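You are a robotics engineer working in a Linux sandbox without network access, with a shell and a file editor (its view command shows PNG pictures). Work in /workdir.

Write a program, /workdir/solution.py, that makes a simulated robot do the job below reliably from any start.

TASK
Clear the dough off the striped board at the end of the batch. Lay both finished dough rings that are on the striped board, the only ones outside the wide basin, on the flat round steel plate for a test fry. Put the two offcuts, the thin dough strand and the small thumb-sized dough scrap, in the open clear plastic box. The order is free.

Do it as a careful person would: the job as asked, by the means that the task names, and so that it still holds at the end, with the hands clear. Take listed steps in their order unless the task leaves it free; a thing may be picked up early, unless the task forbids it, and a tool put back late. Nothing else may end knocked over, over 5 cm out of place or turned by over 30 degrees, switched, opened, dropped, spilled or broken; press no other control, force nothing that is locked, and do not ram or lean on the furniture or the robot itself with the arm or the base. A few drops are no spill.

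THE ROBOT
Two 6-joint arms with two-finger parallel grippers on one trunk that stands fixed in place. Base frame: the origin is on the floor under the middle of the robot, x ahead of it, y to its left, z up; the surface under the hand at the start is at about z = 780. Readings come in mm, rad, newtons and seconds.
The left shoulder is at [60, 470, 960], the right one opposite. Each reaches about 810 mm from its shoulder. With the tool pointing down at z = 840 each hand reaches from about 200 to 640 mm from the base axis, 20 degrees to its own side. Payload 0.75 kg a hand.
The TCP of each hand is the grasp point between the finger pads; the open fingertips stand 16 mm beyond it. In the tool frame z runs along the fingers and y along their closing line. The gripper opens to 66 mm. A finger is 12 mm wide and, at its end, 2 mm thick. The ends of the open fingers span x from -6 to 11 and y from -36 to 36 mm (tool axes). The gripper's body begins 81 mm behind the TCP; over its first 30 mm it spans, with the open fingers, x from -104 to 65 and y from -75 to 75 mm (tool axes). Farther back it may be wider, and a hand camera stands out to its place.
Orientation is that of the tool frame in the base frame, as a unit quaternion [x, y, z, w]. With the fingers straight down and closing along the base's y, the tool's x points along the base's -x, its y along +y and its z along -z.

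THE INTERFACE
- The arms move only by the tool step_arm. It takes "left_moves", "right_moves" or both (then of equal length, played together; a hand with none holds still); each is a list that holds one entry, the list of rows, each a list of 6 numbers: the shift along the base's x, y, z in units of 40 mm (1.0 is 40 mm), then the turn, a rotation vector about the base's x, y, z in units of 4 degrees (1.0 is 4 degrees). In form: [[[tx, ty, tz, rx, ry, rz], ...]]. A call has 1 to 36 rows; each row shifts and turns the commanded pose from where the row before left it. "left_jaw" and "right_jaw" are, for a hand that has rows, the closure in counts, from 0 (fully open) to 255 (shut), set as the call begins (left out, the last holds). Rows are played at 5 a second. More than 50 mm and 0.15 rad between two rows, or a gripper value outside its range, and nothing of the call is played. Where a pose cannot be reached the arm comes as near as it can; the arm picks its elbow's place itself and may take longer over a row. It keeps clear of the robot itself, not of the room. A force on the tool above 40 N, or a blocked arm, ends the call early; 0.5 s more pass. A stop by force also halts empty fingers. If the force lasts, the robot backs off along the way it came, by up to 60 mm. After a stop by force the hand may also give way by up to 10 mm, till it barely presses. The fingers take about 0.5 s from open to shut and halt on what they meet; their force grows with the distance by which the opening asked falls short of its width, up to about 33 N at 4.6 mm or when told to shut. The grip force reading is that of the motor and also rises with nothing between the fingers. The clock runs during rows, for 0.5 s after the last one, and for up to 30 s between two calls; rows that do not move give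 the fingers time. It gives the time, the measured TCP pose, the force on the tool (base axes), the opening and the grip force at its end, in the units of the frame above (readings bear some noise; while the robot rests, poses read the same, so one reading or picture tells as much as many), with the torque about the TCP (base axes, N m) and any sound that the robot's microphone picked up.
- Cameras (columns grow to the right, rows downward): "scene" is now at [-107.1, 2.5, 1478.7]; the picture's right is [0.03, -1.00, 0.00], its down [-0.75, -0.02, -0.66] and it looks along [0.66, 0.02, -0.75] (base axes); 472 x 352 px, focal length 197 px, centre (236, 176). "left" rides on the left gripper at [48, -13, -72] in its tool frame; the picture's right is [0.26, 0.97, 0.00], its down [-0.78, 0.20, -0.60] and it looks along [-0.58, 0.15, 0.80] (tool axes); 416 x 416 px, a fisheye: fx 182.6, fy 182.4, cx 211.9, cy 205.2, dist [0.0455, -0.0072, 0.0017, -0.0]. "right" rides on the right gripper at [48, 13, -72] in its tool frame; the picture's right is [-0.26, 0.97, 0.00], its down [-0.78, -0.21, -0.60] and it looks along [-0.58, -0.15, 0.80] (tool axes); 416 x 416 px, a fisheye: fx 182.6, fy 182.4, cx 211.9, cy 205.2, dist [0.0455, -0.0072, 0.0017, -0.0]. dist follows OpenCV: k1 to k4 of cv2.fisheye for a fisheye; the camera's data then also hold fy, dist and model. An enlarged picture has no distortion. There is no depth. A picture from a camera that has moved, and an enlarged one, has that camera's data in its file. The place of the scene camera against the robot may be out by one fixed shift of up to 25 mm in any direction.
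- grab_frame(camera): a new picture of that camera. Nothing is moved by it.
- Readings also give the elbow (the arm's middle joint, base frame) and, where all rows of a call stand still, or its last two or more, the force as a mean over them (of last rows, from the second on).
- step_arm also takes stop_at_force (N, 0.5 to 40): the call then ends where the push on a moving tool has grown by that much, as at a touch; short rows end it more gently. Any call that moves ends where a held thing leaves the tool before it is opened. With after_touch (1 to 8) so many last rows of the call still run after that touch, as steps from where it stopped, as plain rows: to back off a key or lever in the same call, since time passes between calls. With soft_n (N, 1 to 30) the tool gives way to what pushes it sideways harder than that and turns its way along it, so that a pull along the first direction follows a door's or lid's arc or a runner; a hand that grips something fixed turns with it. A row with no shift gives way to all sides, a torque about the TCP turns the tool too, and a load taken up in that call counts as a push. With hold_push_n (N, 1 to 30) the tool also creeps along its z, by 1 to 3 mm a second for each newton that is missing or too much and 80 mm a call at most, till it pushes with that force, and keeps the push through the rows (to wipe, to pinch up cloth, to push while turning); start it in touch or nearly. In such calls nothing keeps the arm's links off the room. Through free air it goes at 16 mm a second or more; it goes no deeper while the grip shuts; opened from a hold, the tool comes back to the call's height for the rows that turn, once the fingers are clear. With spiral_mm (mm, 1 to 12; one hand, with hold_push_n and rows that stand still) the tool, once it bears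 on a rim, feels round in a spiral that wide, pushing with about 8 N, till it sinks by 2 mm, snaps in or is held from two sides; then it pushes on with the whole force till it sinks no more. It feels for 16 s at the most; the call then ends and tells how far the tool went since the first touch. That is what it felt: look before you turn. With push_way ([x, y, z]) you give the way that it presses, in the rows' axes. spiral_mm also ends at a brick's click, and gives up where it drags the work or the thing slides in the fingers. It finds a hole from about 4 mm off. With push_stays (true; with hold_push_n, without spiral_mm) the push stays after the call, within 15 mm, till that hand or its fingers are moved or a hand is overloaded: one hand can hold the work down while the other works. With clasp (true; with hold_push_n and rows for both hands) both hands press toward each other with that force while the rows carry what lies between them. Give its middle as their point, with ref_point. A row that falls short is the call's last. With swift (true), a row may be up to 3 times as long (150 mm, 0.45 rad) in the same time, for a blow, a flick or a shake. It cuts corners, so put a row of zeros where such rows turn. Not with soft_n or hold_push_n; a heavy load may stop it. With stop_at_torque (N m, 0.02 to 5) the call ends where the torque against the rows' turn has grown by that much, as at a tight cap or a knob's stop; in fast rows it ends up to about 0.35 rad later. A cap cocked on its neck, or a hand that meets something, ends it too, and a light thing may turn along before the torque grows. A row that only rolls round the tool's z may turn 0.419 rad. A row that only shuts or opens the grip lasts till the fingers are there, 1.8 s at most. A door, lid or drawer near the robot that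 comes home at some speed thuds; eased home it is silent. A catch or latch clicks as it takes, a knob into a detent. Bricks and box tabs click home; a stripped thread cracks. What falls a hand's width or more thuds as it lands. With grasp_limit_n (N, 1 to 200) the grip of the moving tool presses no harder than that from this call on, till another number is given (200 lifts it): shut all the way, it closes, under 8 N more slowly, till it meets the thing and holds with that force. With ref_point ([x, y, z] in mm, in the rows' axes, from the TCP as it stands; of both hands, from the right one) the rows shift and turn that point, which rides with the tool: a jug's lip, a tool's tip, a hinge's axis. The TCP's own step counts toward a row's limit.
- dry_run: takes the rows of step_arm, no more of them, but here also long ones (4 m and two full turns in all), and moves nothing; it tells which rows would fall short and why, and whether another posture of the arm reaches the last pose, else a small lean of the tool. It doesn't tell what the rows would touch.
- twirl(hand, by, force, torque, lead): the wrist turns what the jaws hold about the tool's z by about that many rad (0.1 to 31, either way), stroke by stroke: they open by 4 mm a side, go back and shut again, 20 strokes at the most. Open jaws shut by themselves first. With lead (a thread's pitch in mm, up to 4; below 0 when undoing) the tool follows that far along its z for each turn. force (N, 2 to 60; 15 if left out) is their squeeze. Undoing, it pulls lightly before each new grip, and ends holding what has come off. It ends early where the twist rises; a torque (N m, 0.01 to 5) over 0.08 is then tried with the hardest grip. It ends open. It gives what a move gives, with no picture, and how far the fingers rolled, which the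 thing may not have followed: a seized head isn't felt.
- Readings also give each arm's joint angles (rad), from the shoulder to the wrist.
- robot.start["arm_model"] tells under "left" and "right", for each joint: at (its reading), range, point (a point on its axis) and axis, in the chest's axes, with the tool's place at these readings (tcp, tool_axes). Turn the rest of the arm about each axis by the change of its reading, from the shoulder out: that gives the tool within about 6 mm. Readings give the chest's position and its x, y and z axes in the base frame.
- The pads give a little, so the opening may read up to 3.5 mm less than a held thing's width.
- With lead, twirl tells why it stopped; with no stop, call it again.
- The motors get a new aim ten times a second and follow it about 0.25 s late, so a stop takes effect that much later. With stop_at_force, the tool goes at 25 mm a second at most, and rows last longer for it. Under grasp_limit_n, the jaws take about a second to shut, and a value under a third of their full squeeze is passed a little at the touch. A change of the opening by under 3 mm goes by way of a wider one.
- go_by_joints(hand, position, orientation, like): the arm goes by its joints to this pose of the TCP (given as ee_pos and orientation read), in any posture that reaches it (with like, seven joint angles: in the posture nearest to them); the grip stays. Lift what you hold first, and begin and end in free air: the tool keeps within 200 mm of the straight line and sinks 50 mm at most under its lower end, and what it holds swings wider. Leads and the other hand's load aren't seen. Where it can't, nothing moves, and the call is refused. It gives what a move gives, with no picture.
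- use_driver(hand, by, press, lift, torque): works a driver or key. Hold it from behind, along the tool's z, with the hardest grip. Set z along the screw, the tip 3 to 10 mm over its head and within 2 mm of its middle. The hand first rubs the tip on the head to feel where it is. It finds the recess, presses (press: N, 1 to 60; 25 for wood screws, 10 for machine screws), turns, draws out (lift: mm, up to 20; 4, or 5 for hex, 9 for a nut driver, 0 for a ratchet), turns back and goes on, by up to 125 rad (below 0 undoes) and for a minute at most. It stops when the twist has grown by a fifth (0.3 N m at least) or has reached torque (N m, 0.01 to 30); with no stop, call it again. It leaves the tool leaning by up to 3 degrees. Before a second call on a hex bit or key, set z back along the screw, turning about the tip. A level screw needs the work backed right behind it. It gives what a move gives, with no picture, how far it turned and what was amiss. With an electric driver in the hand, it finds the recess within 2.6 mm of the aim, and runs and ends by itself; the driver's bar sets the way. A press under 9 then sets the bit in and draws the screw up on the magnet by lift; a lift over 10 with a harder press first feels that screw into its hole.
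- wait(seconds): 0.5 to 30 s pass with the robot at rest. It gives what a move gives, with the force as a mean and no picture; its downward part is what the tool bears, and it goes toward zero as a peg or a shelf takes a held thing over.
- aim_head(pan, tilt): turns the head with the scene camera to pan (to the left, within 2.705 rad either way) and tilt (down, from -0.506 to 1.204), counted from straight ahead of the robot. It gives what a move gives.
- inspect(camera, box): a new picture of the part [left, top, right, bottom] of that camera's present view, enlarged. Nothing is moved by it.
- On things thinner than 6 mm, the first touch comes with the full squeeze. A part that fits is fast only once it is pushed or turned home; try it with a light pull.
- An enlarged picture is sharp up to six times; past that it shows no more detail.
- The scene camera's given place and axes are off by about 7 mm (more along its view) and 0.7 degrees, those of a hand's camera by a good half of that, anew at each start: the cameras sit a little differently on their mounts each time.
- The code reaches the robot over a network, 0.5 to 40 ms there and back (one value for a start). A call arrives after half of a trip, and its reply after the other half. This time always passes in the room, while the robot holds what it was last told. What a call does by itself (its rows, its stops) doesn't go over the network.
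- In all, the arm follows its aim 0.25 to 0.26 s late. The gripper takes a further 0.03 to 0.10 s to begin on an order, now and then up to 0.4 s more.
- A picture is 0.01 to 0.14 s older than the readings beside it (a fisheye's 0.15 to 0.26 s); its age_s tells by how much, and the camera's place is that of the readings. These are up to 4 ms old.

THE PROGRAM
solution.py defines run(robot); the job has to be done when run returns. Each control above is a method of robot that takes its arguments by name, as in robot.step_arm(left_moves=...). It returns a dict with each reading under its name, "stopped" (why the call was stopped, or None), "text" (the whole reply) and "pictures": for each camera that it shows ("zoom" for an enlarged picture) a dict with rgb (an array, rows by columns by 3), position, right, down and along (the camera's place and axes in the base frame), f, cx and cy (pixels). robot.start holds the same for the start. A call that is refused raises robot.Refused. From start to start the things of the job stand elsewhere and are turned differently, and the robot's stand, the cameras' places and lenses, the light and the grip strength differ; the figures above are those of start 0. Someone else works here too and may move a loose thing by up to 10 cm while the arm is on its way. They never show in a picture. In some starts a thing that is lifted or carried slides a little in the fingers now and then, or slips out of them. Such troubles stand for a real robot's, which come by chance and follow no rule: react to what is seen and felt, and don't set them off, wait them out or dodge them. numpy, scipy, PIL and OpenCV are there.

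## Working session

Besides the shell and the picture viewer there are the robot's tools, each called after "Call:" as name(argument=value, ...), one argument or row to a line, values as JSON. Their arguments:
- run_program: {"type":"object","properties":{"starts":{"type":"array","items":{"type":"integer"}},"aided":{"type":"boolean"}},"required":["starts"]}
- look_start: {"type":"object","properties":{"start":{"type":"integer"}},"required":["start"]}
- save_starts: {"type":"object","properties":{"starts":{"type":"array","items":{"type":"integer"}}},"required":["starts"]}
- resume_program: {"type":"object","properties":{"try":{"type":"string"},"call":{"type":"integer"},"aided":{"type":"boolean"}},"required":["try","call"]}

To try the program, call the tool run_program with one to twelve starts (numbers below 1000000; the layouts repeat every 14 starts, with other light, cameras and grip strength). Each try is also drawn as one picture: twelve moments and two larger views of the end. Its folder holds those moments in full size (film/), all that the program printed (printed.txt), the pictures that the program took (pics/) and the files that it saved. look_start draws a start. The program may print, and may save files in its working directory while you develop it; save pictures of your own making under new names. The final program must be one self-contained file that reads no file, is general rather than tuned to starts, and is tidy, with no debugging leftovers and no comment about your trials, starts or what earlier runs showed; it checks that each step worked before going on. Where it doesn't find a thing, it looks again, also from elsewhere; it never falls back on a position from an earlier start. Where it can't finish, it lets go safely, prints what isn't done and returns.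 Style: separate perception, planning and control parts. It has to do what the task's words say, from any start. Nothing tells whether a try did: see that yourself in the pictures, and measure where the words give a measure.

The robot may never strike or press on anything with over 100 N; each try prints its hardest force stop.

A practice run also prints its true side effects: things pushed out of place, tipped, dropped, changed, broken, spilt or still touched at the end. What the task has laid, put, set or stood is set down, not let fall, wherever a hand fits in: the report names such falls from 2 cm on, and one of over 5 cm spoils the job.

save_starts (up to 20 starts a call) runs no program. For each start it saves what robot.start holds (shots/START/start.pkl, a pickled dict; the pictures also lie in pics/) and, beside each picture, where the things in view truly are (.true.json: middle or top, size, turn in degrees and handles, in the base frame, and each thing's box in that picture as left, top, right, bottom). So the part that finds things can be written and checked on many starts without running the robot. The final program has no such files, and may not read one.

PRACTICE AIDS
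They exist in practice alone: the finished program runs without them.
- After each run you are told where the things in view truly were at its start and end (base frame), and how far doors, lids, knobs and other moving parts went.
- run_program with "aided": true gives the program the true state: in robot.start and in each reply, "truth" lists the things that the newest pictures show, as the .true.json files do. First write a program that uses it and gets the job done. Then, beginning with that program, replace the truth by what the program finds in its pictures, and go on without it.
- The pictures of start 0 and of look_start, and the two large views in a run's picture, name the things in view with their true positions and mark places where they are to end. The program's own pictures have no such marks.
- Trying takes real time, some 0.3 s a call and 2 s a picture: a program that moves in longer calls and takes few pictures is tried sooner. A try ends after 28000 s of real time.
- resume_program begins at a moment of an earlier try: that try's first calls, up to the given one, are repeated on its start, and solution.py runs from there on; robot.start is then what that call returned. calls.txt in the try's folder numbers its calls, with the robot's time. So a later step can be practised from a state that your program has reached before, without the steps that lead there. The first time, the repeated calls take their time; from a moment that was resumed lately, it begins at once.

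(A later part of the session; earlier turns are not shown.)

```bash
cd /workdir && cat dev/p2_things.py dev/p3_dough.py
```

```text
# ---- The board ----

@dataclass
class Board:
    """The frame's x runs along the stripes; stripes lists (y, sign of the step in brightness)."""
    frame: Pose
    stripes: list = field(default_factory=list)

    def distance(self, points):
        return rectangle_distance(self.frame.to_local(at_height(points, 0)), BOARD_HALF)

    def nearest(self, point):
        """The nearest point well inside the board's top."""
        local = np.clip(self.frame.to_local(point)[:2], 25 - BOARD_HALF, BOARD_HALF - 25)
        return self.frame.to_world(at_height(local, BOARD_Z))


def best_placement(grid, inside, around, distance, yaws, border=18.0):
    """Where a shape best covers `inside` with `around` all round it: its frame and a score to 1."""
    cells = Grid(Pose.flat([0, 0]), 210, 0, grid.cell).points
    best = (None, -np.inf)
    for yaw in yaws:
        d = distance(Pose.flat([0, 0], yaw).to_local(cells))
        core, rim = d < 0, (d > 6) & (d < 6 + border)
        index, score = peak(correlate(inside, core / core.sum()) + correlate(around, rim / rim.sum()))
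        if score / 2 > best[1]:
            best = (Pose.flat(grid.point(index), yaw), score / 2)
    return best


def find_board(picture, centre, half):
    grid = Grid(Pose.flat(centre), half, BOARD_Z, 5.0)
    seen = picture.sample(grid.points)
    frame, score = best_placement(grid, seen.wood(), ~seen.wood(),
                                  lambda xy: rectangle_distance(xy, BOARD_HALF),
                                  np.arange(0, 180, 4) * DEG)
    return Board(frame) if score > 0.7 else None


def read_stripes(picture, board):
    grid = Grid(board.frame, BOARD_HALF - [10, 5], BOARD_Z, 0.5)
    brightness = np.exp(picture.sample(grid.points).light)
    slope = np.median(ndimage.gaussian_filter(brightness, (8, 2), order=(0, 1)), axis=0)
    size = np.abs(slope)
    found, _ = find_peaks(size, height=0.25 * size.max(), distance=16)
    return [(grid.local[0, j, 1] + grid.cell * vertex(*size[j - 1:j + 2]), np.sign(slope[j]))
            for j in found]


def board_edges(picture, board, reach):
    """Edge points near the board's sides and stripes: rows of (u, v, axis, offset, mm per pixel).

    Also gives the number of places at which an edge should have been in view.
    """
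    lines = [(axis, side * BOARD_HALF[axis], -side, False) for axis in (0, 1) for side in (-1, 1)]
    lines += [(1, y, sign, True) for y, sign in board.stripes]
    across = np.arange(-reach - 1, reach + 1.1, 0.5)
    found, in_view = [], 0
    for axis, offset, sign, is_stripe in lines:
        count = int((BOARD_HALF[1 - axis] - 8) / 4)
        along = np.arange(8 * count) - 4 * count + 0.5
        local = np.stack(np.broadcast_arrays(offset + across, along[:, None]), axis=-1)
        points = board.frame.to_world(at_height(local[..., ::-1] if axis else local, BOARD_Z))
        seen = picture.sample(points)

        def grouped(values):
            return values.reshape(count, 8, *values.shape[1:]).mean(axis=1)

        points = grouped(points)
        if is_stripe:
            signal = grouped(np.exp(seen.light))
            signal /= signal.mean(axis=1, keepdims=True)
        else:
            signal = grouped(np.clip(seen.red + seen.blue, 0, 0.6))
        slope = sign * ndimage.gaussian_filter1d(signal, 2, axis=1, order=1, mode="nearest")
        i, j = np.arange(count), slope[:, 1:-1].argmax(axis=1) + 1
        pixels, step = picture.pixel(points[i, j]), picture.pixel(points[i, j + 1])
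        step -= pixels
        pixels += step * vertex(slope[i, j - 1], slope[i, j], slope[i, j + 1])[:, None]
        coarseness = 0.5 / (length(step) + 1e-9)
        visible = (grouped(seen.usable).min(axis=1) > 0.99) & (coarseness < 4.5)
        in_view += visible.sum()
        rows = np.c_[pixels, np.full(count, axis), np.full(count, offset), coarseness]
        found.append(rows[visible & (slope[i, j] > 0.012)])
    return np.concatenate(found), in_view


def align_with_board(picture, board, doubt):
    """The camera pose at which the picture matches the board, or None.

    doubt is the expected error of the picture's own pose: three shifts, then three turns.
    """
    def posed(x):
        return picture.pose.moved(*np.split(x * doubt, 2))

    def on_board(x, rays):
        camera = board.frame.inverse() @ posed(x)
        return hit_level(camera.p, rays @ camera.R.T, BOARD_Z)

    def match_area():
        seen, kernel = picture.colours(), np.ones((5, 5), np.uint8)
        wood, cloth = (cv2.morphologyEx(np.uint8(mask), cv2.MORPH_OPEN, kernel)[::5, ::5] > 0
                       for mask in (seen.wood(), seen.cloth()))
        rays = picture.local_ray(5 * np.argwhere(wood | cloth)[:, ::-1])
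        sign = np.where(wood[wood | cloth], 1.0, -1.0)
        near = np.abs(rectangle_distance(on_board(np.zeros(6), rays), BOARD_HALF)) < 70
        rays, sign = rays[near], sign[near]

        def misplaced(x):
            error = np.maximum(sign * rectangle_distance(on_board(x, rays), BOARD_HALF), 0)
            return np.r_[2 * damped(error / 8), x]

        return least_squares(misplaced, np.zeros(6), max_nfev=30).x

    def match_edges(x):
        for reach in (9, 7, 4, 3):
            edges, in_view = board_edges(picture.seen_from(posed(x)), board, reach)
            if len(edges) < 40:
                return x, 0, 0.0
            rays, axis = picture.local_ray(edges[:, :2]), edges[:, 2].astype(int)

            def errors(x):
                offsets = on_board(x, rays)[np.arange(len(edges)), axis]
                return (offsets - edges[:, 3]) / (0.3 + 0.4 * edges[:, 4])

            x = least_squares(lambda x: np.r_[damped(errors(x) * 3 / reach), x], x, max_nfev=20).x
        fitting = np.sum(np.abs(errors(x)) < 1.5)
        return x, fitting, fitting / in_view

    x, fitting, share = match_edges(np.zeros(6))
    if share < 0.9:
        x, fitting, share = max((x, fitting, share), match_edges(match_area()), key=lambda m: m[1])
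    return posed(x) if fitting >= 60 and share > 0.65 else None


def damped(errors):
    """Residuals whose squares grow only slowly past one, so that outliers count little."""
    return np.sign(errors) * np.sqrt(np.log1p(errors ** 2))


# ---- The plate and the box ----

def plate_distance(plate, points):
    return length(np.asarray(points)[..., :2] - plate.p[:2]) - PLATE_RADIUS


def box_distance(box, points, z=BOX_RIM_Z):
    """Signed distance to the outside of the box's wall at a height."""
    share = np.clip((np.asarray(z) - TABLE_Z) / (BOX_RIM_Z - TABLE_Z), 0, 1)[..., None]
    half = BOX_FOOT_HALF + share * (BOX_RIM_HALF - BOX_FOOT_HALF)
    return rectangle_distance(box.to_local(at_height(points, 0)), half, BOX_CORNER)


def find_plate(picture, centre, half):
    grid = Grid(Pose.flat(centre), half, PLATE_RIM_Z, 4.0)
    seen = picture.sample(grid.points)
    evidence = 1.0 * seen.steel() - (seen.cloth() | seen.wood() & ~seen.steel())
    unseen = 0.4 * ~seen.usable
    frame, score = best_placement(grid, evidence + unseen, unseen - evidence,
                                  lambda xy: length(xy) - PLATE_RADIUS + 3, [0.0])
    return frame if score > 0.6 else None


def box_evidence(seen):
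    """Above zero where the cloth shows paled by the clear plastic, below where it is bare."""
    over_cloth = seen.usable & (np.abs(seen.red + 0.02) < 0.11) & (seen.blue < 0.55) & (seen.blue > -0.2)
    return over_cloth * np.clip((seen.blue - 0.15) / 0.08, -1, 1) - 0.5 * (seen.wood() & (seen.red > 0.2))


def find_box(picture, centre, half):
    grid = Grid(Pose.flat(centre), half, (TABLE_Z + BOX_RIM_Z) / 2 + 5, 5.0)
    seen = picture.sample(grid.points)
    evidence = box_evidence(seen)
    unseen = 0.4 * ~seen.usable
    around = np.where(seen.wood(), 1.0, -evidence)
    frame, score = best_placement(grid, evidence + unseen, around + unseen,
                                  lambda xy: rectangle_distance(xy, BOX_RIM_HALF + 4, BOX_CORNER),
                                  np.arange(0, 180, 10) * DEG, border=25.0)
    return frame if score > 0.55 else None


def fit_box(picture, rough):
    """Refine the box's frame by its silhouette."""
    grid = Grid(rough, BOX_RIM_HALF + 75, BOX_RIM_Z, 2.0)
    evidence = box_evidence(picture.sample(grid.points))
    rays = grid.points[evidence != 0] - picture.pose.p
    evidence = evidence[evidence != 0]
    heights = np.linspace(TABLE_Z + 2, BOX_RIM_Z, 4)[:, None]
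    levels = hit_level(picture.pose.p, rays[None], heights[..., None])

    def placed(x):
        return Pose.flat(rough.p[:2] + x[:2], rough.yaw + x[2] * DEG)

    def mismatch(x):
        outside = box_distance(placed(x), levels, heights).min(axis=0)
        return evidence @ np.clip(outside / 3, -1, 1)

    start = np.vstack([np.zeros(3), 8 * np.eye(3)])
    return placed(minimize(mismatch, start[0], method="Nelder-Mead",
                           options={"initial_simplex": start, "xatol": 0.3, "fatol": 1.0}).x)


# ---- The dough ----

@dataclass
class Table:
    board: Board
    plate: Pose
    box: Pose

    def support_under(self, picture, pixel):
        """What a thing seen at this pixel lies on, and the height of that surface."""
        if box_distance(self.box, picture.point(pixel, BOX_FLOOR_Z + 4), BOX_FLOOR_Z) < 4:
            return "box", BOX_FLOOR_Z
        if plate_distance(self.plate, picture.point(pixel, PLATE_FLOOR_Z + 4)) < -8:
            return "plate", PLATE_FLOOR_Z
        if self.board.distance(picture.point(pixel, BOARD_Z + 3)) < 1:
            return "board", BOARD_Z
        return "cloth", TABLE_Z

    def distance(self, point):
        return min(self.board.distance(point), plate_distance(self.plate, point), box_distance(self.box, point))

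    def height(self, points):
        """The height of what stands at these places, with a margin round the rims."""
        board = np.where(self.board.distance(points) < 2, BOARD_Z, TABLE_Z)
        plate = np.interp(plate_distance(self.plate, points), [-40, -15, 5, 6],
                          [PLATE_FLOOR_Z, PLATE_RIM_Z, PLATE_RIM_Z, TABLE_Z])
        box = np.interp(box_distance(self.box, points), [-13, -12, 8, 9],
                        [BOX_FLOOR_Z, BOX_RIM_Z, BOX_RIM_Z, TABLE_Z])
        return np.max([board, plate, box], axis=0)


@dataclass
class Piece:
    """A bit of dough: its points cover it at half its height; whole tells if all of it is in view."""
    kind: str
    points: np.ndarray
    support: str
    floor: float
    whole: bool

    @property
    def centre(self):
        if self.kind == "ring":
            return at_height(cv2.minAreaRect(np.float32(self.points[:, :2]))[0], self.points[0, 2])
        return self.points.mean(axis=0)


def dough_blobs(picture, table):
    """Masks of the patches that are a deeper yellow than the cloth, or than the box's plastic."""
    seen = picture.colours()
    pixels = np.moveaxis(np.indices(seen.blue.shape), 0, -1)[..., ::-1]
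    blue = seen.blue - 0.38 * (box_distance(table.box, picture.point(pixels, BOX_FLOOR_Z), BOX_FLOOR_Z) < -5)
    hue = seen.usable & (seen.red > -0.1) & (seen.red < 0.24)
    sure = hue & (blue < -0.42) & (seen.light > 4.0) & ((seen.blue < -0.42) | (seen.red > 0.04))
    likely = cv2.morphologyEx(np.uint8(hue & (blue < -0.27)), cv2.MORPH_CLOSE, np.ones((3, 3)))
    labels, count = ndimage.label(likely, np.ones((3, 3)))
    sizes, sure_sizes = (np.bincount(labels[mask], minlength=count + 1) for mask in (likely > 0, sure))
    return [labels == label for label in np.flatnonzero((sure_sizes >= 5) & (sure_sizes > 0.2 * sizes))]


def find_dough(picture, table):
    """The dough on and round the board, the plate and the box, but not that in other vessels."""
    seen, pieces = picture.colours(), []
    for blob in dough_blobs(picture, table):
        middle = np.argwhere(blob).mean(axis=0)[::-1]
        support, floor = table.support_under(picture, middle)
        grid = Grid(Pose.flat(picture.point(middle, floor + 2)), 80, floor + 2, 1.0)
        away = ndimage.distance_transform_edt(~blob)
        among_steel = seen.steel()[(away > 2) & (away < 12)].mean() > 0.5
        if support == "cloth" and (among_steel or table.distance(grid.frame.p) > 110):
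            continue
        whole = np.pad(seen.usable[2:-2, 2:-2], 2)[away < 2].all()
        uv = np.float32(picture.pixel(grid.points))
        shape = cv2.remap(np.float32(blob), uv[..., 0], uv[..., 1], cv2.INTER_LINEAR) > 0.5
        for kind, cells in split_by_kind(shape):
            points = picture.point(uv[cells], floor + HANDLING[kind].height / 2)
            pieces.append(Piece(kind, points, support, floor, whole))
    return pieces


def split_by_kind(shape):
    """The pieces in a top view of dough with cells of 1 mm, as pairs of kind and cells."""
    def near(cells, reach):
        return shape & (ndimage.distance_transform_edt(~cells) < reach)

    def extent(cells):
        return max(cv2.minAreaRect(np.float32(np.argwhere(cells)))[1])

    if shape.sum() > 2500:
        return []
    parts, rest = [], shape
    depth = ndimage.distance_transform_edt(shape)
    if shape.sum() > 420 and depth.max() > 7:
        parts.append(("scrap", near(depth > 6, 14)))
        rest = rest & ~parts[-1][1]
    holes, count = ndimage.label(ndimage.binary_fill_holes(rest) & ~rest)
    for hole in (holes == label + 1 for label in range(count)):
        if hole.sum() > 25 and extent(hole) < 26:
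            parts.append(("ring", near(hole, 8)))
            rest = rest & ~parts[-1][1]
    if rest.sum() > (140 if parts else 50) and extent(rest) > 15:
        parts.append(("strand" if extent(rest) > 38 else "ring", rest))
    return parts


def same_piece(piece, dough):
    """The piece as a newer view shows it, or None if it is gone from its place."""
    if piece.kind == "strand":
        parts = [other for other in dough if other.kind != "scrap"
                 and np.median(length(other.points[::5, None] - piece.points[::5]).min(axis=1)) < 11]
    else:
        parts = sorted(dough, key=lambda other: length(other.centre - piece.centre))[:1]
        parts = [other for other in parts if length((other.centre - piece.centre)[:2]) < 16]
    return replace(piece, points=np.concatenate([part.points for part in parts])) if parts else None


def dough_at_fingertips(picture, opening):
    """Whether a picture that is posed from the tip shows dough at the end of either finger."""
    ends = [Grid(Pose.flat([-3, side * opening / 2]), [13, 5], -1, 0.5).points for side in (-1, 1)]
    seen = picture.sample(np.concatenate(ends))
    dough = seen.usable & (np.abs(seen.red - 0.03) < 0.22) & (seen.blue < -0.37)
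    log('held area', dough.sum() / 4)  #DBG
    return dough.sum() > 20
```

```bash
cd /workdir && cat dev/p4_plan.py dev/p6_job.py
```

```text
# ======================================================================================
# Planning
# ======================================================================================

EASY_REACH = 576.0
FULL_REACH = 592.0
LEANS = np.arange(-30, 46) * DEG


@dataclass
class Stance:
    """Where a tip meets a surface. The hand leans along yaw, so that its closing line stays level."""
    point: np.ndarray
    yaw: float
    lean: float = 0.0

    def pose(self, lift=0.0):
        """The tip's pose with the fingers' lowest part that far above the point."""
        to_tip = TIP_HALF_WIDTH * np.sin(self.lean) * np.r_[1.4 * heading(self.yaw), np.sign(self.lean)]
        axes = turn(self.yaw * UP) @ turn([0, -self.lean, 0]) @ TOOL_DOWN
        return Pose(self.point + to_tip + lift * UP, axes)

    def at(self, z):
        return self.pose(z - self.point[2])

    def is_like(self, other):
        return length(self.point - other.point) < 12 and abs(wrap(self.yaw - other.yaw, np.pi)) < 25 * DEG


@dataclass
class Grasp:
    stance: Stance
    width: float
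    cost: float = 0.0

    @property
    def opening(self):
        return min(self.width + 17, FULL_OPENING)


def bearing(hand, point):
    return angle_of(point - SHOULDER[hand])


def upright(hand, point):
    return Stance(point, bearing(hand, point))


def reaching_leans(shoulder, point, yaw):
    """The leans that bring the wrist within easy reach of the shoulder."""
    wrists = point + WRIST_TO_TIP * np.c_[-np.sin(LEANS)[:, None] * heading(yaw), np.cos(LEANS)]
    return LEANS[length(wrists + 25 * UP - shoulder) < EASY_REACH]


def within_reach(hand, tip):
    """The pose, leant about the tip toward the shoulder if the arm is too short for it."""
    inward, back = SHOULDER[hand] - tip.p, -tip.R[:, 2]
    span = length(inward)
    cosine = (span ** 2 + WRIST_TO_TIP ** 2 - FULL_REACH ** 2) / (2 * span * WRIST_TO_TIP)
    excess = np.arccos(back @ inward / span) - np.arccos(np.clip(cosine, -1, 1))
    axis = np.cross(back, inward)
    return tip.moved(0, max(excess, 0) * axis / length(axis))


def straight_path(hand, start, goal, step):
    """Poses from start to goal; the wrist rolls the way that keeps it off its end stops."""
    def unwound_yaw(pose):
        ahead = bearing(hand, pose.p)
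        return ahead + wrap(angle_of(pose.R[:, 1]) - 90 * DEG - ahead)

    spin = (unwound_yaw(goal) - unwound_yaw(start)) * UP
    tilt = turn_vector(turn(-spin) @ goal.R @ start.R.T)
    count = int(max(length(goal.p - start.p) / step, length(spin + tilt) / (5 * DEG))) + 1
    return [within_reach(hand, start.moved(t * (goal.p - start.p), t * tilt).moved(0, t * spin))
            for t in np.arange(1, count + 1) / count]


def hand_surface(opening):
    """Points on the fingers, the camera and the underside of the gripper's body, from the tip."""
    def face(xs, ys, z):
        return [[x, y, z] for x in np.arange(*xs, 14) for y in np.arange(*ys, 14)]

    share = np.linspace(0.1, 1, 5)[:, None, None]
    fingers = [(share * body[4:] + (1 - share) * body[:4]).reshape(-1, 3)
               for side in (-1, 1) for body in finger_bodies(side, opening)]
    return np.concatenate(fingers + [face((30, 75), (-35, 36), -78), face((-104, 66), (-77, 78), -97)])


def crowding(grasp, table, dough):
    """How far the hand would cut into the things on the table or into other dough."""
    points = grasp.stance.pose().to_world(hand_surface(grasp.opening))
    depth = max(np.max(table.height(points) - points[:, 2]), 0)
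    low = points[points[:, 2] < grasp.stance.point[2] + 15]
    for piece in dough:
        gap = length(low[:, None, :2] - piece.points[None, ::5, :2]).min()
        depth += max(8 - gap, 0)
    return depth


def fit_jaws(piece, point, yaw):
    """The middle and the width of the dough between fingers that close round a point."""
    frame = Pose.flat(point, yaw)
    x, y, _ = frame.to_local(piece.points).T
    across = y[(np.abs(x) < TIP_HALF_WIDTH + 2) & (np.abs(y) < HANDLING[piece.kind].span / 2)]
    if len(across) < 10:
        return None, 0.0
    low, high = np.percentile(across, [1, 99])
    return frame.to_world([0, (low + high) / 2, piece.floor]), high - low


def grip_points(piece):
    if piece.kind != "strand":
        return [piece.centre]
    return piece.points[np.argsort(length(piece.points - piece.centre))][:len(piece.points) // 2:12]


def plan_grasp(hand, shift, piece, table, dough, failed):
    """The best grasp of a piece for a hand whose readings are off by shift, or None.

    Grasps like those in `failed` come last.
    """
    def candidates(near, roll):
        yaw = bearing(hand, near) + roll
        point, width = fit_jaws(piece, near, yaw)
        if point is None:
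            return
        leans = reaching_leans(shoulder, point, yaw)
        for lean in sorted({*leans[np.argsort(np.abs(leans - preferred))[:1]], *np.intersect1d(leans, LEANS[::15])}):
            stance = Stance(point, yaw, lean)
            cost = ((preferred + abs(lean - preferred)) / DEG + 3 * roll ** 2 + length((point - piece.centre)[:2])
                    + HANDLING[piece.kind].narrowness * width + 25 * sum(stance.is_like(other) for other in failed))
            yield Grasp(stance, width, cost)

    shoulder, preferred = SHOULDER[hand] + shift, 0.0
    if piece.kind == "ring":
        ahead = bearing(hand, table.plate.p)
        leans = reaching_leans(shoulder, at_height(table.plate.p[:2] - 35 * heading(ahead), PLATE_FLOOR_Z), ahead)
        if not len(leans):
            return None
        preferred = np.abs(leans).min()
    grasps = [grasp for near in grip_points(piece) for roll in np.arange(-90, 91, 10) * DEG
              for grasp in candidates(near, roll)]
    others = [other for other in dough if other.whole and length(other.centre - piece.centre) > 15]
    best = None
    for grasp in sorted(grasps, key=lambda grasp: grasp.cost):
        if best and grasp.cost > best.cost:
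            break
        grasp.cost += 8 * crowding(grasp, table, others)
        best = grasp if not best or grasp.cost < best.cost else best
    return best


def room_at(point, dough):
    return min((length((piece.points - point)[:, :2]).min() for piece in dough), default=np.inf)


def plan_on_plate(hand, shift, lean, table, dough):
    """A free spot on the plate's floor, where the ring arrives as level as it was picked."""
    def cost(point):
        leans = reaching_leans(SHOULDER[hand] + shift, point, bearing(hand, point))
        extra_lean = np.min(np.abs(leans - lean), initial=np.pi) / DEG
        off_centre = length((point - table.plate.p)[:2])
        return (3 * max(42 - room_at(point, dough), 0) + 3 * extra_lean + abs(off_centre - 25)
                + 0.1 * length(point - SHOULDER[hand]))

    points = Grid(table.plate, 56, PLATE_FLOOR_Z, 8.0).points.reshape(-1, 3)
    point = min(points[plate_distance(table.plate, points) < 58 - PLATE_RADIUS], key=cost)
    return Stance(point, bearing(hand, point), lean)


def plan_in_box(hand, table, dough):
    """A spot near the box's middle; the fingers only fit in when they open along its length."""
    points = table.box.to_world([[-11, 0, BOX_FLOOR_Z], [11, 0, BOX_FLOOR_Z]])
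    point = max(points, key=lambda point: room_at(point, [p for p in dough if p.support == "box"]))
    ahead = bearing(hand, point)
    return Stance(point, ahead + wrap(table.box.yaw + 90 * DEG - ahead, np.pi))


def carrying_height(start, goal, table, kind):
    """The lowest height of the tip at which a piece clears what lies on the straight way."""
    way = start + np.linspace(0, 1, 40)[:, None] * (goal - start)
    corridor = way[:, None, None] + Grid(Pose.flat([0, 0]), 20, 0, 10.0).points
    return table.height(corridor).max() + HANDLING[kind].hang + 12


def still_missing(views):
    """What no view shows at its goal, counted by kind. Whatever is on the plate counts as a ring."""
    delivered = Counter()
    for dough in views:
        delivered |= Counter(ring=sum(piece.support == "plate" and len(piece.points) > 120 for piece in dough))
        delivered |= Counter(piece.kind for piece in dough if piece.support == "box" and piece.kind != "ring")
    return BATCH - delivered


def next_piece(dough, missing):
    """The piece to move next, or None: the rings go first, and the strand before the scrap."""
    loose = [piece for piece in dough if piece.whole and piece.support in ("board", "cloth")]
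    return next((piece for kind in missing for piece in loose if piece.kind == kind), None)


# ======================================================================================
# The job
# ======================================================================================

class Job:
    def __init__(self, robot):
        self.head = Head(robot)
        self.hands = [Hand(robot, name) for name in SIDE]
        self.table, self.dough, self.missing = None, [], BATCH
        self.last_look, self.failed = [], []

    def park(self):
        for hand in self.hands:
            hand.park()

    def prepare(self):
        self.head.turn_elsewhere()
        self.park()
        for hand in self.hands:
            hand.calibrate()

    def map_table(self):
        """Find the board, the plate and the box; gives a close-up of each."""
        for _ in range(6):
            found = self.head.map_table()
            if found:
                self.table, picture = found
                log('TABLE', self.table.board.frame.p[:2], self.table.plate.p[:2], self.table.box.p[:2], round(self.table.box.yaw / DEG), 'rise %.1f' % self.head.rise)  #DBG
                return [picture] + [self.head.close_up(frame.p, 0.21) for frame in (self.table.plate, self.table.box)]
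            log('map failed')  #DBG
            self.head.turn_elsewhere()
        raise Setback("the board, the plate or the box is not to be seen")

    def search(self):
        """Further pictures: close-ups of the table all round, then each hand's views from above."""
        board, plate, box = self.table.board.frame.p, self.table.plate.p, self.table.box.p
        for offset in itertools.product((-160, 60), (-250, 50, 350), [0]):
            yield self.head.close_up(board + offset)
        for hand in self.hands[::-1]:
            for place in (board, (board + box) / 2, box, (box + plate) / 2, plate, (plate + board) / 2):
                hand.move(upright(hand.name, place).at(TRAVEL_Z + 15), opening=FULL_OPENING)
                picture = hand.look()
                hand.locate(picture, self.table.board)
                yield picture
            hand.park()

    def survey(self):
        """Map the table and take stock; gives the next piece to move, or None."""
        self.park()
        views = [find_dough(picture, self.table) for picture in self.map_table()] + [self.last_look]
        self.last_look, further = [], self.search()
        while True:
            self.dough, self.missing = sum(views, []), still_missing(views)
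            piece = next_piece(self.dough, self.missing)
            picture = next(further, None) if self.missing and not piece else None
            if picture is None:
                log('VIEWS', [[(p.kind, p.support, len(p.points), int(p.whole), p.centre[:2].round().astype(int).tolist()) for p in v] for v in views], dict(self.missing))  #DBG
                self.park()
                return piece
            views.append(find_dough(picture, self.table))

    def transfer(self, piece):
        options = [(hand, self.plan_grasp(hand, piece)) for hand in self.hands]
        options = [option for option in options if option[1]]
        if not options:
            raise Setback(f"the {piece.kind} is out of reach")
        hand, grasp = min(options, key=lambda option: option[1].cost)
        grasp = self.approach(hand, piece, grasp)
        self.failed.append(grasp.stance)
        hand.touch_down(grasp.stance, ease=0.0)
        log('at grasp', hand.tip.p - grasp.stance.pose().p, 'width %.1f' % grasp.width); snap(self, hand, 'down')  #DBG
        hand.set_jaws(HANDLING[piece.kind].closure(grasp.width))
        self.set_down(hand, piece, self.carry(hand, piece, grasp))
        self.failed.clear()

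    def plan_grasp(self, hand, piece):
        return plan_grasp(hand.name, hand.shift, piece, self.table, self.dough, self.failed)

    def approach(self, hand, piece, grasp):
        """Bring the open fingers just above the piece, by sight; gives the grasp as last seen."""
        log('=====', piece.kind, hand.name, grasp.stance.point, 'yaw %.0f lean %.0f w %.1f' % (grasp.stance.yaw / DEG, grasp.stance.lean / DEG, grasp.width))  #DBG
        board = self.table.board
        for point in (board.nearest(grasp.stance.point), at_height(board.frame.p, BOARD_Z)):
            hand.move(replace(grasp.stance, point=point).at(TRAVEL_Z), opening=max(grasp.opening, 36))
            if hand.locate(hand.look(), board):
                break
        else:
            raise Setback(f"the {hand.name} hand does not see the board where it was")
        grasp = self.plan_grasp(hand, piece) or grasp
        if length((hand.tip.p - grasp.stance.point)[:2]) > 40 or piece.support != "board":
            hand.move(grasp.stance.at(TRAVEL_Z))
        lowest = HANDLING[piece.kind].height + 12
        for lift in (lowest + 35, lowest + 10, lowest, lowest, lowest):
            hand.move(grasp.stance.pose(lift), step=12.0, opening=grasp.opening)
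            picture = hand.look()
            hand.locate(picture, self.table.board)
            piece = same_piece(piece, find_dough(picture, self.table))
            near = piece and (grasp.stance.point if piece.kind == "strand" else piece.centre)
            point, width = fit_jaws(piece, near, grasp.stance.yaw) if piece else (None, 0)
            if point is None:
                raise Setback("the dough is no longer where it was")
            log('seen', point - grasp.stance.point, 'width %.1f' % width, len(piece.points))  #DBG
            grasp = Grasp(replace(grasp.stance, point=point), width)
            if lift == lowest and length((hand.tip.p - grasp.stance.pose().p)[:2]) < 3:
                break
        return grasp

    def plan_place(self, hand, piece, grasp):
        if piece.kind == "ring":
            return plan_on_plate(hand.name, hand.shift, grasp.stance.lean, self.table, self.dough)
        return plan_in_box(hand.name, self.table, self.dough)

    def carry(self, hand, piece, grasp):
        """Lift the piece and bring it above its goal; gives the stance for setting it down."""
        goal = HANDLING[piece.kind].goal
        for _ in range(4):
            stance = self.plan_place(hand, piece, grasp)
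            z = carrying_height(hand.tip.p, stance.point, self.table, piece.kind)
            hand.rise_to(stance.at(z).p[2], step=10.0)
            self.check_held(hand, piece)
            hand.move(stance.at(z), step=12.0)
            self.check_held(hand, piece)
            frame = self.head.find_again(self.table, goal)
            if frame is None:
                raise Setback(f"the {goal} is not to be seen")
            before = getattr(self.table, goal)
            log('again', frame.p - before.p, wrap(frame.yaw - before.yaw, np.pi) / DEG)  #DBG
            if length(frame.p - before.p) < 10 and abs(wrap(frame.yaw - before.yaw, np.pi)) < 10 * DEG:
                return stance
            self.table = replace(self.table, **{goal: frame})
        raise Setback(f"the {goal} does not stay in place")

    @staticmethod
    def check_held(hand, piece):
        snap(None, hand, 'carry')  #DBG
        if not hand.holds_dough():
            raise Setback(f"the {piece.kind} is not in the fingers")

    def set_down(self, hand, piece, stance):
        """Let go at the surface. Dough that sticks to a finger comes off when the jaws snap open."""
        hand.move(stance.pose(20), step=10.0, pause=0)
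        if piece.kind == "ring":
            hand.touch_down(stance, ease=6.0)
        else:
            hand.move(stance.pose(5), step=5.0, pause=0)
        snap(self, hand, 'set')  #DBG
        opening = hand.arm.opening + 18
        hand.set_jaws(opening)
        for _ in range(3):
            hand.rise_to(stance.point[2] + 35, step=8.0)
            if not hand.holds_dough():
                break
            log('STUCK')  #DBG
            hand.move(stance.pose(9), step=8.0, pause=0)
            hand.set_jaws(min(opening + 20, FULL_OPENING))
            hand.set_jaws(opening + 4)
        hand.rise_to(stance.point[2] + 80)
        snap(self, hand, 'left')  #DBG
        seen = find_dough(hand.look(), self.table)
        self.last_look = [other for other in seen if other.support == HANDLING[piece.kind].goal]


def run(robot):
    job = Job(robot)
    try:
        job.prepare()
        for _ in range(7):
            piece = job.survey()
            if piece is None:
                break
            try:
                job.transfer(piece)
            except Setback as reason:
                print(f"Looking again: {reason}.")
    except (Setback, robot.Refused) as reason:
        print(f"Stopping: {reason}.")
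    for kind, count in job.missing.items():
        print(f"Not done: {count} {kind} not seen at the {HANDLING[kind].goal}.")
```

```bash
cd /workdir && cat dev/p5_control.py dev/dbg.py; cat tmp/ed.py tmp/ld.py tmp/v.py tmp/rec.py
```

```text
# ======================================================================================
# Control
# ======================================================================================

# Friction holds each joint until its aim is this far ahead; gravity pulls it back by the sag.
JOINT_SLACK = np.array([0.15, 1.15, 0.0, 0.5, 0.0, 0.25, 0.15]) * DEG
JOINT_SAG = np.array([0.0, -0.7, 0.0, 0.0, 0.0, 0.0, 0.0]) * DEG
ROW_UNITS = np.repeat([40.0, 4 * DEG], 3)
STILL = [0.0] * 6
TRAVEL_Z = BOX_RIM_Z + 70
FINGERTIP_VIEW = [140, 105, 290, 255]


class Setback(Exception):
    """A step did not work out."""


class Arm:
    """Moves a tip through poses as the robot reads them, leading the joints by their friction."""

    def __init__(self, robot, name):
        self.robot, self.name = robot, name
        self.model = {key: np.array(value) for key, value in robot.start["arm_model"][name].items()}
        self.slack = np.zeros(7)
        self.read(robot.start)

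    def read(self, reply):
        axes = Rotation.from_quat(reply[f"{self.name}_orientation"]).as_matrix()
        self.tip = Pose(reply[f"{self.name}_ee_pos"] + axes @ TIP_IN_TOOL, axes)
        self.joints = np.array(reply[f"{self.name}_joint angles"])
        self.opening = reply[f"{self.name}_width"]
        self.force = reply[f"{self.name}_wrist_force"]

    def jacobian(self, joints):
        link, points, axes = Pose.flat([0, 0]), [], []
        for point, axis, change in zip(self.model["point"], self.model["axis"], joints - self.model["at"]):
            points.append(link.to_world(point))
            axes.append(link.R @ axis)
            rotation = turn(change * axis)
            link = link @ Pose(point - rotation @ point, rotation)
        return np.c_[np.cross(axes, link.to_world(self.model["tcp"]) - points), axes].T

    @staticmethod
    def tool_step(start, goal):
        return np.r_[goal.to_world(-TIP_IN_TOOL) - start.to_world(-TIP_IN_TOOL), turn_vector(goal.R @ start.R.T)]

    def rows_along(self, path):
        joints, jacobian = self.joints, self.jacobian(self.joints)
        for start, goal in zip(path, path[1:]):
            step = self.tool_step(start, goal)
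            lead = jacobian @ (self.slack + JOINT_SAG)
            change = np.linalg.pinv(jacobian) @ step
            change = np.linalg.pinv(self.jacobian(joints + change / 2)) @ step
            self.slack = np.clip(self.slack + 5 * change, -JOINT_SLACK, JOINT_SLACK)
            joints = joints + change
            jacobian = self.jacobian(joints)
            yield ((step + jacobian @ (self.slack + JOINT_SAG) - lead) / ROW_UNITS).tolist()

    def play(self, rows, opening=None):
        """Gives the reason if the robot stopped early, else None."""
        jaw = {} if opening is None else {f"{self.name}_jaw": int(round(255 * (1 - opening / FULL_OPENING)))}
        for first in range(0, len(rows), 36):
            reply = self.robot.step_arm(**{f"{self.name}_moves": [rows[first:first + 36]]}, **jaw)
            self.read(reply)
            if reply["stopped"]:
                self.slack = -JOINT_SAG
                return reply["stopped"]
        return None

    def move(self, goal, step, opening, pause):
        path = straight_path(self.name, self.tip, goal, step)
        stopped = self.play(list(self.rows_along([self.tip] + path)) + [STILL] * pause, opening)  #DBG
        log('  mv', self.name[0], len(path), path[-1].p, 'err', self.tip.p - path[-1].p, turn_vector(self.tip.R @ path[-1].R.T) / DEG, 'sl', self.slack[[1, 3]] / DEG, 'F', self.force, 'w', self.opening)  #DBG
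        return stopped  #DBG
        return self.play(list(self.rows_along([self.tip] + path)) + [STILL] * pause, opening)


class Hand:
    """A hand with its camera. Poses are in the head camera's map, which the readings miss by
    shift and twist; the twist swings round with the arm."""

    def __init__(self, robot, name):
        self.robot, self.name = robot, name
        self.arm = Arm(robot, name)
        self.shift, self.twist = np.zeros(3), np.zeros(3)
        picture = Picture(robot.start["pictures"][name])
        self.mount, self.cloth = self.arm.tip.inverse() @ picture.pose, picture.cloth
        self.rest = upright(name, np.array([270.0, 320.0 * SIDE[name], TABLE_Z + 305]))

    def swing(self, pose):
        return turn(bearing(self.name, pose.p) * UP)

    @property
    def tip(self):
        return self.arm.tip.moved(self.shift, self.swing(self.arm.tip) @ self.twist)

    def move(self, goal, step=18.0, opening=None, pause=1):
        """Soft dough yields, so the robot may report it lost while it is held: the camera decides."""
        goal = goal.moved(-self.shift)
        for _ in range(10):
            stopped = self.arm.move(goal.moved(0, -self.swing(goal) @ self.twist), step, opening, pause)
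            if not stopped:
                return
            if "left the tool" not in stopped or not self.holds_dough():
                break
        raise Setback(f"the {self.name} arm {stopped}")

    def set_jaws(self, opening):
        for _ in range(3):
            self.arm.play([STILL] * 4, opening)
            log('  jaws', round(opening, 1), self.arm.opening, self.tip.p, self.arm.force)  #DBG
            if abs(self.arm.opening - opening) < 3:
                break

    def rise_to(self, z, step=18.0):
        for _ in range(2):
            if self.tip.p[2] < z - 5:
                self.move(Pose(at_height(self.tip.p, z), self.tip.R), step)

    def park(self):
        self.rise_to(TRAVEL_Z)
        if length(self.arm.tip.p - self.rest.point) > 30:
            self.move(self.rest.pose().moved(self.shift))

    def touch_down(self, stance, ease):
        """Sink in short steps until the surface holds the fingers back, then ease the pressure."""
        self.move(stance.pose(6), step=5.0, pause=0)
        held_back = 0.0
        for _ in range(14):
            aim = self.tip.moved(-2 * UP)
            self.move(aim, pause=0)
            held_back = max(held_back + self.tip.p[2] - aim.p[2], 0)
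            height = self.tip.p[2] - stance.pose().p[2]
            pressing = held_back > (1.2 if self.arm.force[2] > 10 else 4)
            log('  touch %.1f %.1f' % (height, held_back))  #DBG
            if pressing and height < 5 or height < -7 or self.arm.force[2] > 20:
                break
        if height > 9:
            raise Setback("the fingers met something above the surface")
        self.arm.play([[0, 0, float((held_back + ease) / ROW_UNITS[2]), 0, 0, 0]])

    def calibrate(self):
        """Measure where the camera sits against the fingertips, till two views agree."""
        self.cloth = Picture(self.robot.grab_frame(camera=self.name)["pictures"][self.name]).cloth
        mounts = []
        for opening, roll in ((40, 0), (32, 0), (40, 35), (32, 70), (40, -35), (32, -70)):
            self.move(self.rest.pose().moved(0, SIDE[self.name] * roll * DEG * UP), opening=opening, pause=4)
            found = locate_camera_on_hand(self.fingertip_picture(), self.arm.opening)
            log('calib', self.name, found and found.p - self.mount.p)  #DBG
            if found is None:
                continue
            agreeing = [other for other in mounts if length(other - found.p) < 2.5]
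            if agreeing:
                self.mount = Pose((found.p + agreeing[0]) / 2, self.mount.R)
                return
            mounts.append(found.p)
        if mounts:
            self.mount = Pose(np.median(mounts, axis=0), self.mount.R)

    def fingertip_picture(self):
        """A close-up of the fingertips, posed from the tip."""
        data = self.robot.inspect(camera=self.name, box=FINGERTIP_VIEW)["pictures"]["zoom"]
        picture = Picture(data, self.cloth)
        return picture.seen_from(Pose(self.mount.p, self.arm.tip.R.T @ picture.pose.R))

    def holds_dough(self):
        self.robot.tag = 'hold'; held = dough_at_fingertips(self.fingertip_picture(), self.arm.opening); self.robot.tag = None; return held  #DBG
        return dough_at_fingertips(self.fingertip_picture(), self.arm.opening)

    def look(self):
        """A picture posed in the map, without the fingers."""
        data = self.robot.grab_frame(camera=self.name)["pictures"][self.name]
        picture = Picture(data, self.cloth).seen_from(self.mount)
        for side in (-1, 1):
            for body in finger_bodies(side, self.arm.opening):
                picture.hide(body)
        return picture.seen_from(self.tip @ self.mount)

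    def locate(self, picture, board):
        """Correct the hand's pose and its picture's by the board; tells whether that worked."""
        if board.distance(self.tip.p) > 25:
            return False
        camera = align_with_board(picture, board, np.array([15, 15, 10, 4 * DEG, 4 * DEG, 4 * DEG]))
        if camera is None:
            log('locate failed')  #DBG
            return False
        picture.pose, tip = camera, camera @ self.mount.inverse()
        self.shift = tip.p - self.arm.tip.p
        self.twist = turn_vector(tip.R @ self.arm.tip.R.T) @ self.swing(self.arm.tip)
        log('locate', tip.p, 'shift', self.shift, 'twist', self.twist / DEG, 'level %.1f' % (tip.R[2, 1] / DEG))  #DBG
        return True


class Head:
    """The head camera, whose view defines the map; its height is corrected by the board's size."""

    def __init__(self, robot):
        self.robot = robot
        self.aims = itertools.cycle([(0.0, 0.9), (-0.3, 0.95), (0.3, 0.95), (0.0, 0.7)])
        self.rise, self.view = 0.0, None

    def turn_elsewhere(self):
        pan, tilt = next(self.aims)
        self.robot.aim_head(pan=pan, tilt=tilt)

    def look(self):
        self.view = Picture(self.robot.grab_frame(camera="scene")["pictures"]["scene"])
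        self.view.pose = self.view.pose.moved(self.rise * UP)
        return self.view

    def close_up(self, point, half_angle=0.25):
        half = half_angle * self.view.focal[0] * self.view.size / self.view.size[0]
        middle = np.clip(self.view.pixel(at_height(point, BOARD_Z)), half, self.view.size - half)
        box = [int(value) for value in np.r_[middle - half, middle + half]]
        picture = Picture(self.robot.inspect(camera="scene", box=box)["pictures"]["zoom"], self.view.cloth)
        return picture.seen_from(picture.pose.moved(self.rise * UP))

    def map_table(self):
        """The board, plate and box with a close-up of the board, or None if one is not seen."""
        everywhere = ([420, 0], [400, 700])
        rough = find_board(self.look(), *everywhere)
        if rough is None:
            return None
        picture = self.close_up(rough.frame.p)
        camera = align_with_board(picture, rough, np.array([15, 15, 15, 0.05 * DEG, 0.05 * DEG, 4 * DEG]))
        if camera is None:
            return None
        frame = picture.pose @ camera.inverse() @ rough.frame
        board = Board(Pose.flat(frame.to_world(BOARD_Z * UP), frame.yaw))
        rise = camera.p[2] - picture.pose.p[2]
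        self.rise += rise
        picture.pose, self.view.pose = picture.pose.moved(rise * UP), self.view.pose.moved(rise * UP)
        board.stripes = read_stripes(picture, board)
        plate, box = find_plate(self.view, *everywhere), find_box(self.view, *everywhere)
        if plate is None or box is None:
            return None
        return Table(board, plate, fit_box(self.view, box)), picture

    def find_again(self, table, goal):
        """The frame of the plate or the box near where it last stood, or None."""
        if goal == "plate":
            return find_plate(self.look(), table.plate.p, 280)
        box = find_box(self.look(), table.box.p, 240)
        return box and fit_box(self.view, box)



import pickle, builtins, time
np.set_printoptions(precision=1, suppress=True, linewidth=250)
SNAP = __SNAP__
REC = []
def log(*a): builtins.print(*a, file=open('log.txt', 'a'))
def print(*a): builtins.print(*a); log('PRINT', *a)
class Recorder:
    def __init__(s, robot): s.r = robot; s.start = robot.start; s.Refused = robot.Refused; s.tag = None; s.seen = {}; s.keep('start', {}, robot.start)
    def keep(s, name, kw, r):
        q = dict(r); q['pictures'] = {k: {a: b for a, b in v.items() if a != 'rgb'} for k, v in (r.get('pictures') or {}).items()}
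        REC.append(dict(name=name, kw=kw, reply=q, tag=s.tag))
        for t in r.get('truth') or []:
            if 'centre' in t and t['name'] in ('dough strand', 'dough scrap', 'steel plate', 'food box', 'striped board') and q['pictures']:
                old = s.seen.get(t['name']); s.seen[t['name']] = t['centre']
                if old and length(np.array(old) - t['centre']) > 12: log('MOVED', t['name'], old, t['centre'])
        if q['pictures']: log('  pic', len(REC) - 1, list(q['pictures']), s.tag or '')
        odd = [l for l in r.get('text', '').split('\n') if any(w in l for w in ('reach', 'heard', 'sound', 'stopped', 'thud'))]
        if odd and name != 'start': log('ODD', len(REC) - 1, odd)
    def __getattr__(s, name):
        def call(**kw):
            r = getattr(s.r, name)(**kw); s.keep(name, kw, r); return r
        return call
def snap(job, hand, tag):
    if not SNAP: return
    hand.robot.tag = tag
    r = hand.robot.inspect(camera=hand.name, box=[140, 120, 290, 270])
    hand.robot.tag = None
    for t in r.get('truth') or []:
        if t['name'].startswith('dough') and 'corners' in t and length((np.array(t['centre']) - hand.tip.p)[:2]) < 50:
            c = np.array(t['corners']); log('TRUTH', tag, t['name'], t['centre'], 'top', t['top_z'], 'sides', length(c - np.roll(c, 1, 0)), 'z', c[:, 2], 'tip', hand.tip.p)
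real_run = run
def run(robot):
    t = time.process_time()
    try: real_run(Recorder(robot))
    finally: pickle.dump(REC, open('rec.pkl', 'wb')); log('cpu', time.process_time() - t)
def sub(f,a,b):
    s=open(f).read();assert s.count(a)==1,(f,a,s.count(a));open(f,'w').write(s.replace(a,b))
def between(f,a,z,b):
    s=open(f).read();i=s.index(a);j=s.index(z,i) if z else len(s);open(f,'w').write(s[:i]+b+s[j:])
P0,P1,P2,P3,P4,P5,P6=sorted(__import__('glob').glob('dev/p[0-9]_*.py'))
import sys,glob,pickle,json,time;sys.path[:0]=['dev','tmp']
exec(''.join(l for f in sorted(glob.glob('dev/p[0-9]_*.py')) for l in open(f) if '#DBG' not in l))
np.set_printoptions(precision=1,suppress=True,linewidth=200)
from mont import montage
from rec import load,data
def truth(s,name): return [t for t in json.load(open(f'shots/{s%14}/pics/000_scene.true.json'))['things'] if t['name']==name and 'centre' in t][0]
import cv2,sys
sys.path.insert(0,'tmp')
from mont import montage
from rec import load
ims=[]
for run in sys.argv[1].split(','):
  for i,e in enumerate(load(run)):
    if (e['tag'] in sys.argv[4:] or str(i) in sys.argv[4:]) and 'file' in e:
        im=cv2.imread(e['file']);cv2.putText(im,f"{i} {e['tag'] or ''}",(4,28),0,1,(0,0,255),2);ims.append(im)
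montage(ims,'tmp/o.jpg',min(len(ims),int(sys.argv[2])),int(sys.argv[3]))
import pickle,glob,cv2,os
def load(pat):
    run=sorted(glob.glob(f'runs/{pat}'))[-1];R=pickle.load(open(f'{run}/rec.pkl','rb'))
    files=sorted([f for f in glob.glob(f'{run}/pics/*.png') if not os.path.basename(f).startswith('000')],key=lambda f:int(os.path.basename(f).split('_')[0]))
    k=0
    for c in R[0]['reply']['pictures']: R[0]['reply']['pictures'][c]['file']=f'{run}/pics/000_{c}.png'
    for e in R[1:]:
        for c,p in e['reply']['pictures'].items():
            if k<len(files): p['file']=e['file']=files[k];assert c in files[k],(c,files[k])
            k+=1
    if k!=len(files): print('pictures',k,'files',len(files))
    return R
def data(e):
    p=dict(list(e['reply']['pictures'].values())[0]);p['rgb']=cv2.imread(p['file'])[...,::-1].copy();return p
```

```bash
cd /workdir && ls runs | tail -20; grep -v '  mv' runs/014_start6/log.txt | head -60; cat tmp/mont.py; cat tmp/raw.py
```

```text
005_start5
005_start7
006_start11
007_start11
008_start1
008_start2
008_start5
009_start1
010_start0
010_start1
010_start11
011_start11
012_start11
013_start11
014_start11
014_start2
014_start3
014_start4
014_start5
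014_start6
  pic 0 ['scene', 'right', 'left'] 
  pic 4 ['left'] 
  pic 6 ['zoom'] 
calib left [-1.9 -3.3 -0.1]
  pic 8 ['zoom'] 
calib left [-1.8 -3.4 -0.1]
  pic 9 ['right'] 
  pic 11 ['zoom'] 
calib right [-0.9 -2.2  2.1]
  pic 13 ['zoom'] 
calib right [-1.1 -2.3  2.4]
  pic 14 ['scene'] 
  pic 15 ['zoom'] 
TABLE [495.4 -75. ] [352.2 202.1] [ 270.9 -208.3] 97 rise -16.0
  pic 16 ['zoom'] 
  pic 17 ['zoom'] 
VIEWS [[('ring', 'board', 317, 1, [517, 45]), ('strand', 'board', 606, 1, [500, -106]), ('scrap', 'board', 732, 1, [455, -185]), ('ring', 'board', 309, 1, [438, 44])], [('ring', 'board', 202, 0, [519, 49]), ('ring', 'board', 221, 0, [438, 47])], [], []] {'ring': 2, 'strand': 1, 'scrap': 1}
===== ring left [517.9  45.  796. ] yaw -53 lean 15 w 22.8
  pic 19 ['left'] 
locate [527.5  30.  901.8] shift [  8.1 -13.1   3.1] twist [-1.5 -0.1 -2.8] level -1.7
  pic 21 ['left'] 
locate [516.1  44.7 845.1] shift [  8.  -13.9   2. ] twist [-1.6 -0.2 -2.4] level -0.3
seen [ 0.9 -0.4  0. ] width 23.0 354
  pic 23 ['left'] 
locate [519.7  44.8 824.3] shift [  7.7 -14.2   2.1] twist [-1.7 -0.3 -2.3] level -0.0
seen [-0.3 -0.2  0. ] width 23.0 346
  pic 25 ['left'] 
locate [520.4  42.3 815. ] shift [  8.  -13.8   2.8] twist [-1.5 -0.2 -2.3] level 0.4
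seen [ 0.2 -0.1  0. ] width 22.5 339
  touch 2.8 0.0
  touch 2.0 1.2
  touch 1.9 3.1
at grasp [0.5 0.7 1.9] width 22.5
  pic 31 ['zoom'] down
TRUTH down dough ring [510.0, 60.0, 798.0] top 800.0 sides [14.3 17.5 14.3 17.5] z [796. 796. 796. 796.] tip [520.1  44.  798.8]
  jaws 18.0 18.0 [519.1  43.3 798.8] [1.2, -2.5, 4.7]
  pic 34 ['zoom'] carry
TRUTH carry dough ring [511.0, 59.0, 828.0] top 830.0 sides [10.6 21.4 10.7 25.1] z [829. 830. 827. 829.] tip [520.3  42.9 828.5]
  pic 35 ['zoom'] hold
held area 171.0
  pic 37 ['zoom'] carry
TRUTH carry dough ring [320.0, 224.0, 842.0] top 844.0 sides [10.  21.9 11.  24.3] z [844. 844. 841. 844.] tip [330.2 207.5 843.4]
  pic 38 ['zoom'] hold
held area 154.5
  pic 39 ['scene'] 
again [-1.5 -0.5  0. ] 0.0
  touch 3.5 0.5
  touch 2.7 1.7
  touch 2.7 3.7
  pic 46 ['zoom'] set
TRUTH set dough ring [317.0, 227.0, 786.0] top 789.0 sides [10.3 21.3 11.  25. ] z [788. 788. 785. 788.] tip [326.9 210.5 787.6]
  jaws 36.0 36.0 [326.9 211.1 787.7] [-4.3, 3.9, 0.1]
  pic 49 ['zoom'] hold
held area 0.0
  pic 51 ['zoom'] left
TRUTH left dough ring [313.0, 223.0, 786.0] top 789.0 sides [10.3 18.6 14.7 24.3] z [788. 788. 785. 788.] tip [330.6 207.2 863.3]
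  pic 52 ['left'] 
  pic 55 ['scene'] 
  pic 56 ['zoom'] 
TABLE [495.4 -74.9] [347.7 199.7] [ 270.7 -208.4] 97 rise -16.0
import cv2,numpy as np,sys,os
def montage(files,out,cols=3,w=None):
    ims=[]
    for f in files:
        im=cv2.imread(f) if isinstance(f,str) else f
        if w: im=cv2.resize(im,(w,int(im.shape[0]*w/im.shape[1])),interpolation=cv2.INTER_CUBIC if w>im.shape[1] else cv2.INTER_AREA)
        if isinstance(f,str): cv2.putText(im,os.path.basename(f)[:-4],(4,14),0,.5,(0,0,255),1)
        ims.append(im)
    H=max(i.shape[0] for i in ims);W=max(i.shape[1] for i in ims)
    rows=(len(ims)+cols-1)//cols
    M=np.zeros((rows*H,cols*W,3),np.uint8)
    for k,i in enumerate(ims): M[k//cols*H:k//cols*H+i.shape[0],k%cols*W:k%cols*W+i.shape[1]]=i
    cv2.imwrite(out,M)
if __name__=='__main__':
    montage(sys.argv[3:],'/workdir/tmp/o.jpg',int(sys.argv[1]),int(sys.argv[2]))
import numpy as np
np.set_printoptions(precision=1,suppress=True,linewidth=200)
class X:
    def __init__(s,robot,h): s.r=robot;s.h=h
    def go(s,d=(0,0,0),n=1,w=None,still=1,rot=(0,0,0),pic=True,tag='',**k):
        if w is not None:k[s.h+'_jaw']=int(round(255*(1-w/66)))
        r=s.r.step_arm(**{s.h+'_moves':[[[x/n/40 for x in d]+[x/n/4 for x in rot]]*n+[[0]*6]*still]},**k)
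        t=''
        if pic:
            q=s.r.inspect(camera=s.h,box=[130,90,300,260]);p=np.array(r[s.h+'_ee_pos'])
            t=[(t['centre'],t['top_z']) for t in q['truth'] if t['name'].startswith('dough') and np.linalg.norm((t['centre']-p)[:2])<70]
        print(tag,d,w,r[s.h+'_ee_pos'],r[s.h+'_wrist_force'][2],r['stopped'] or '',t)
```

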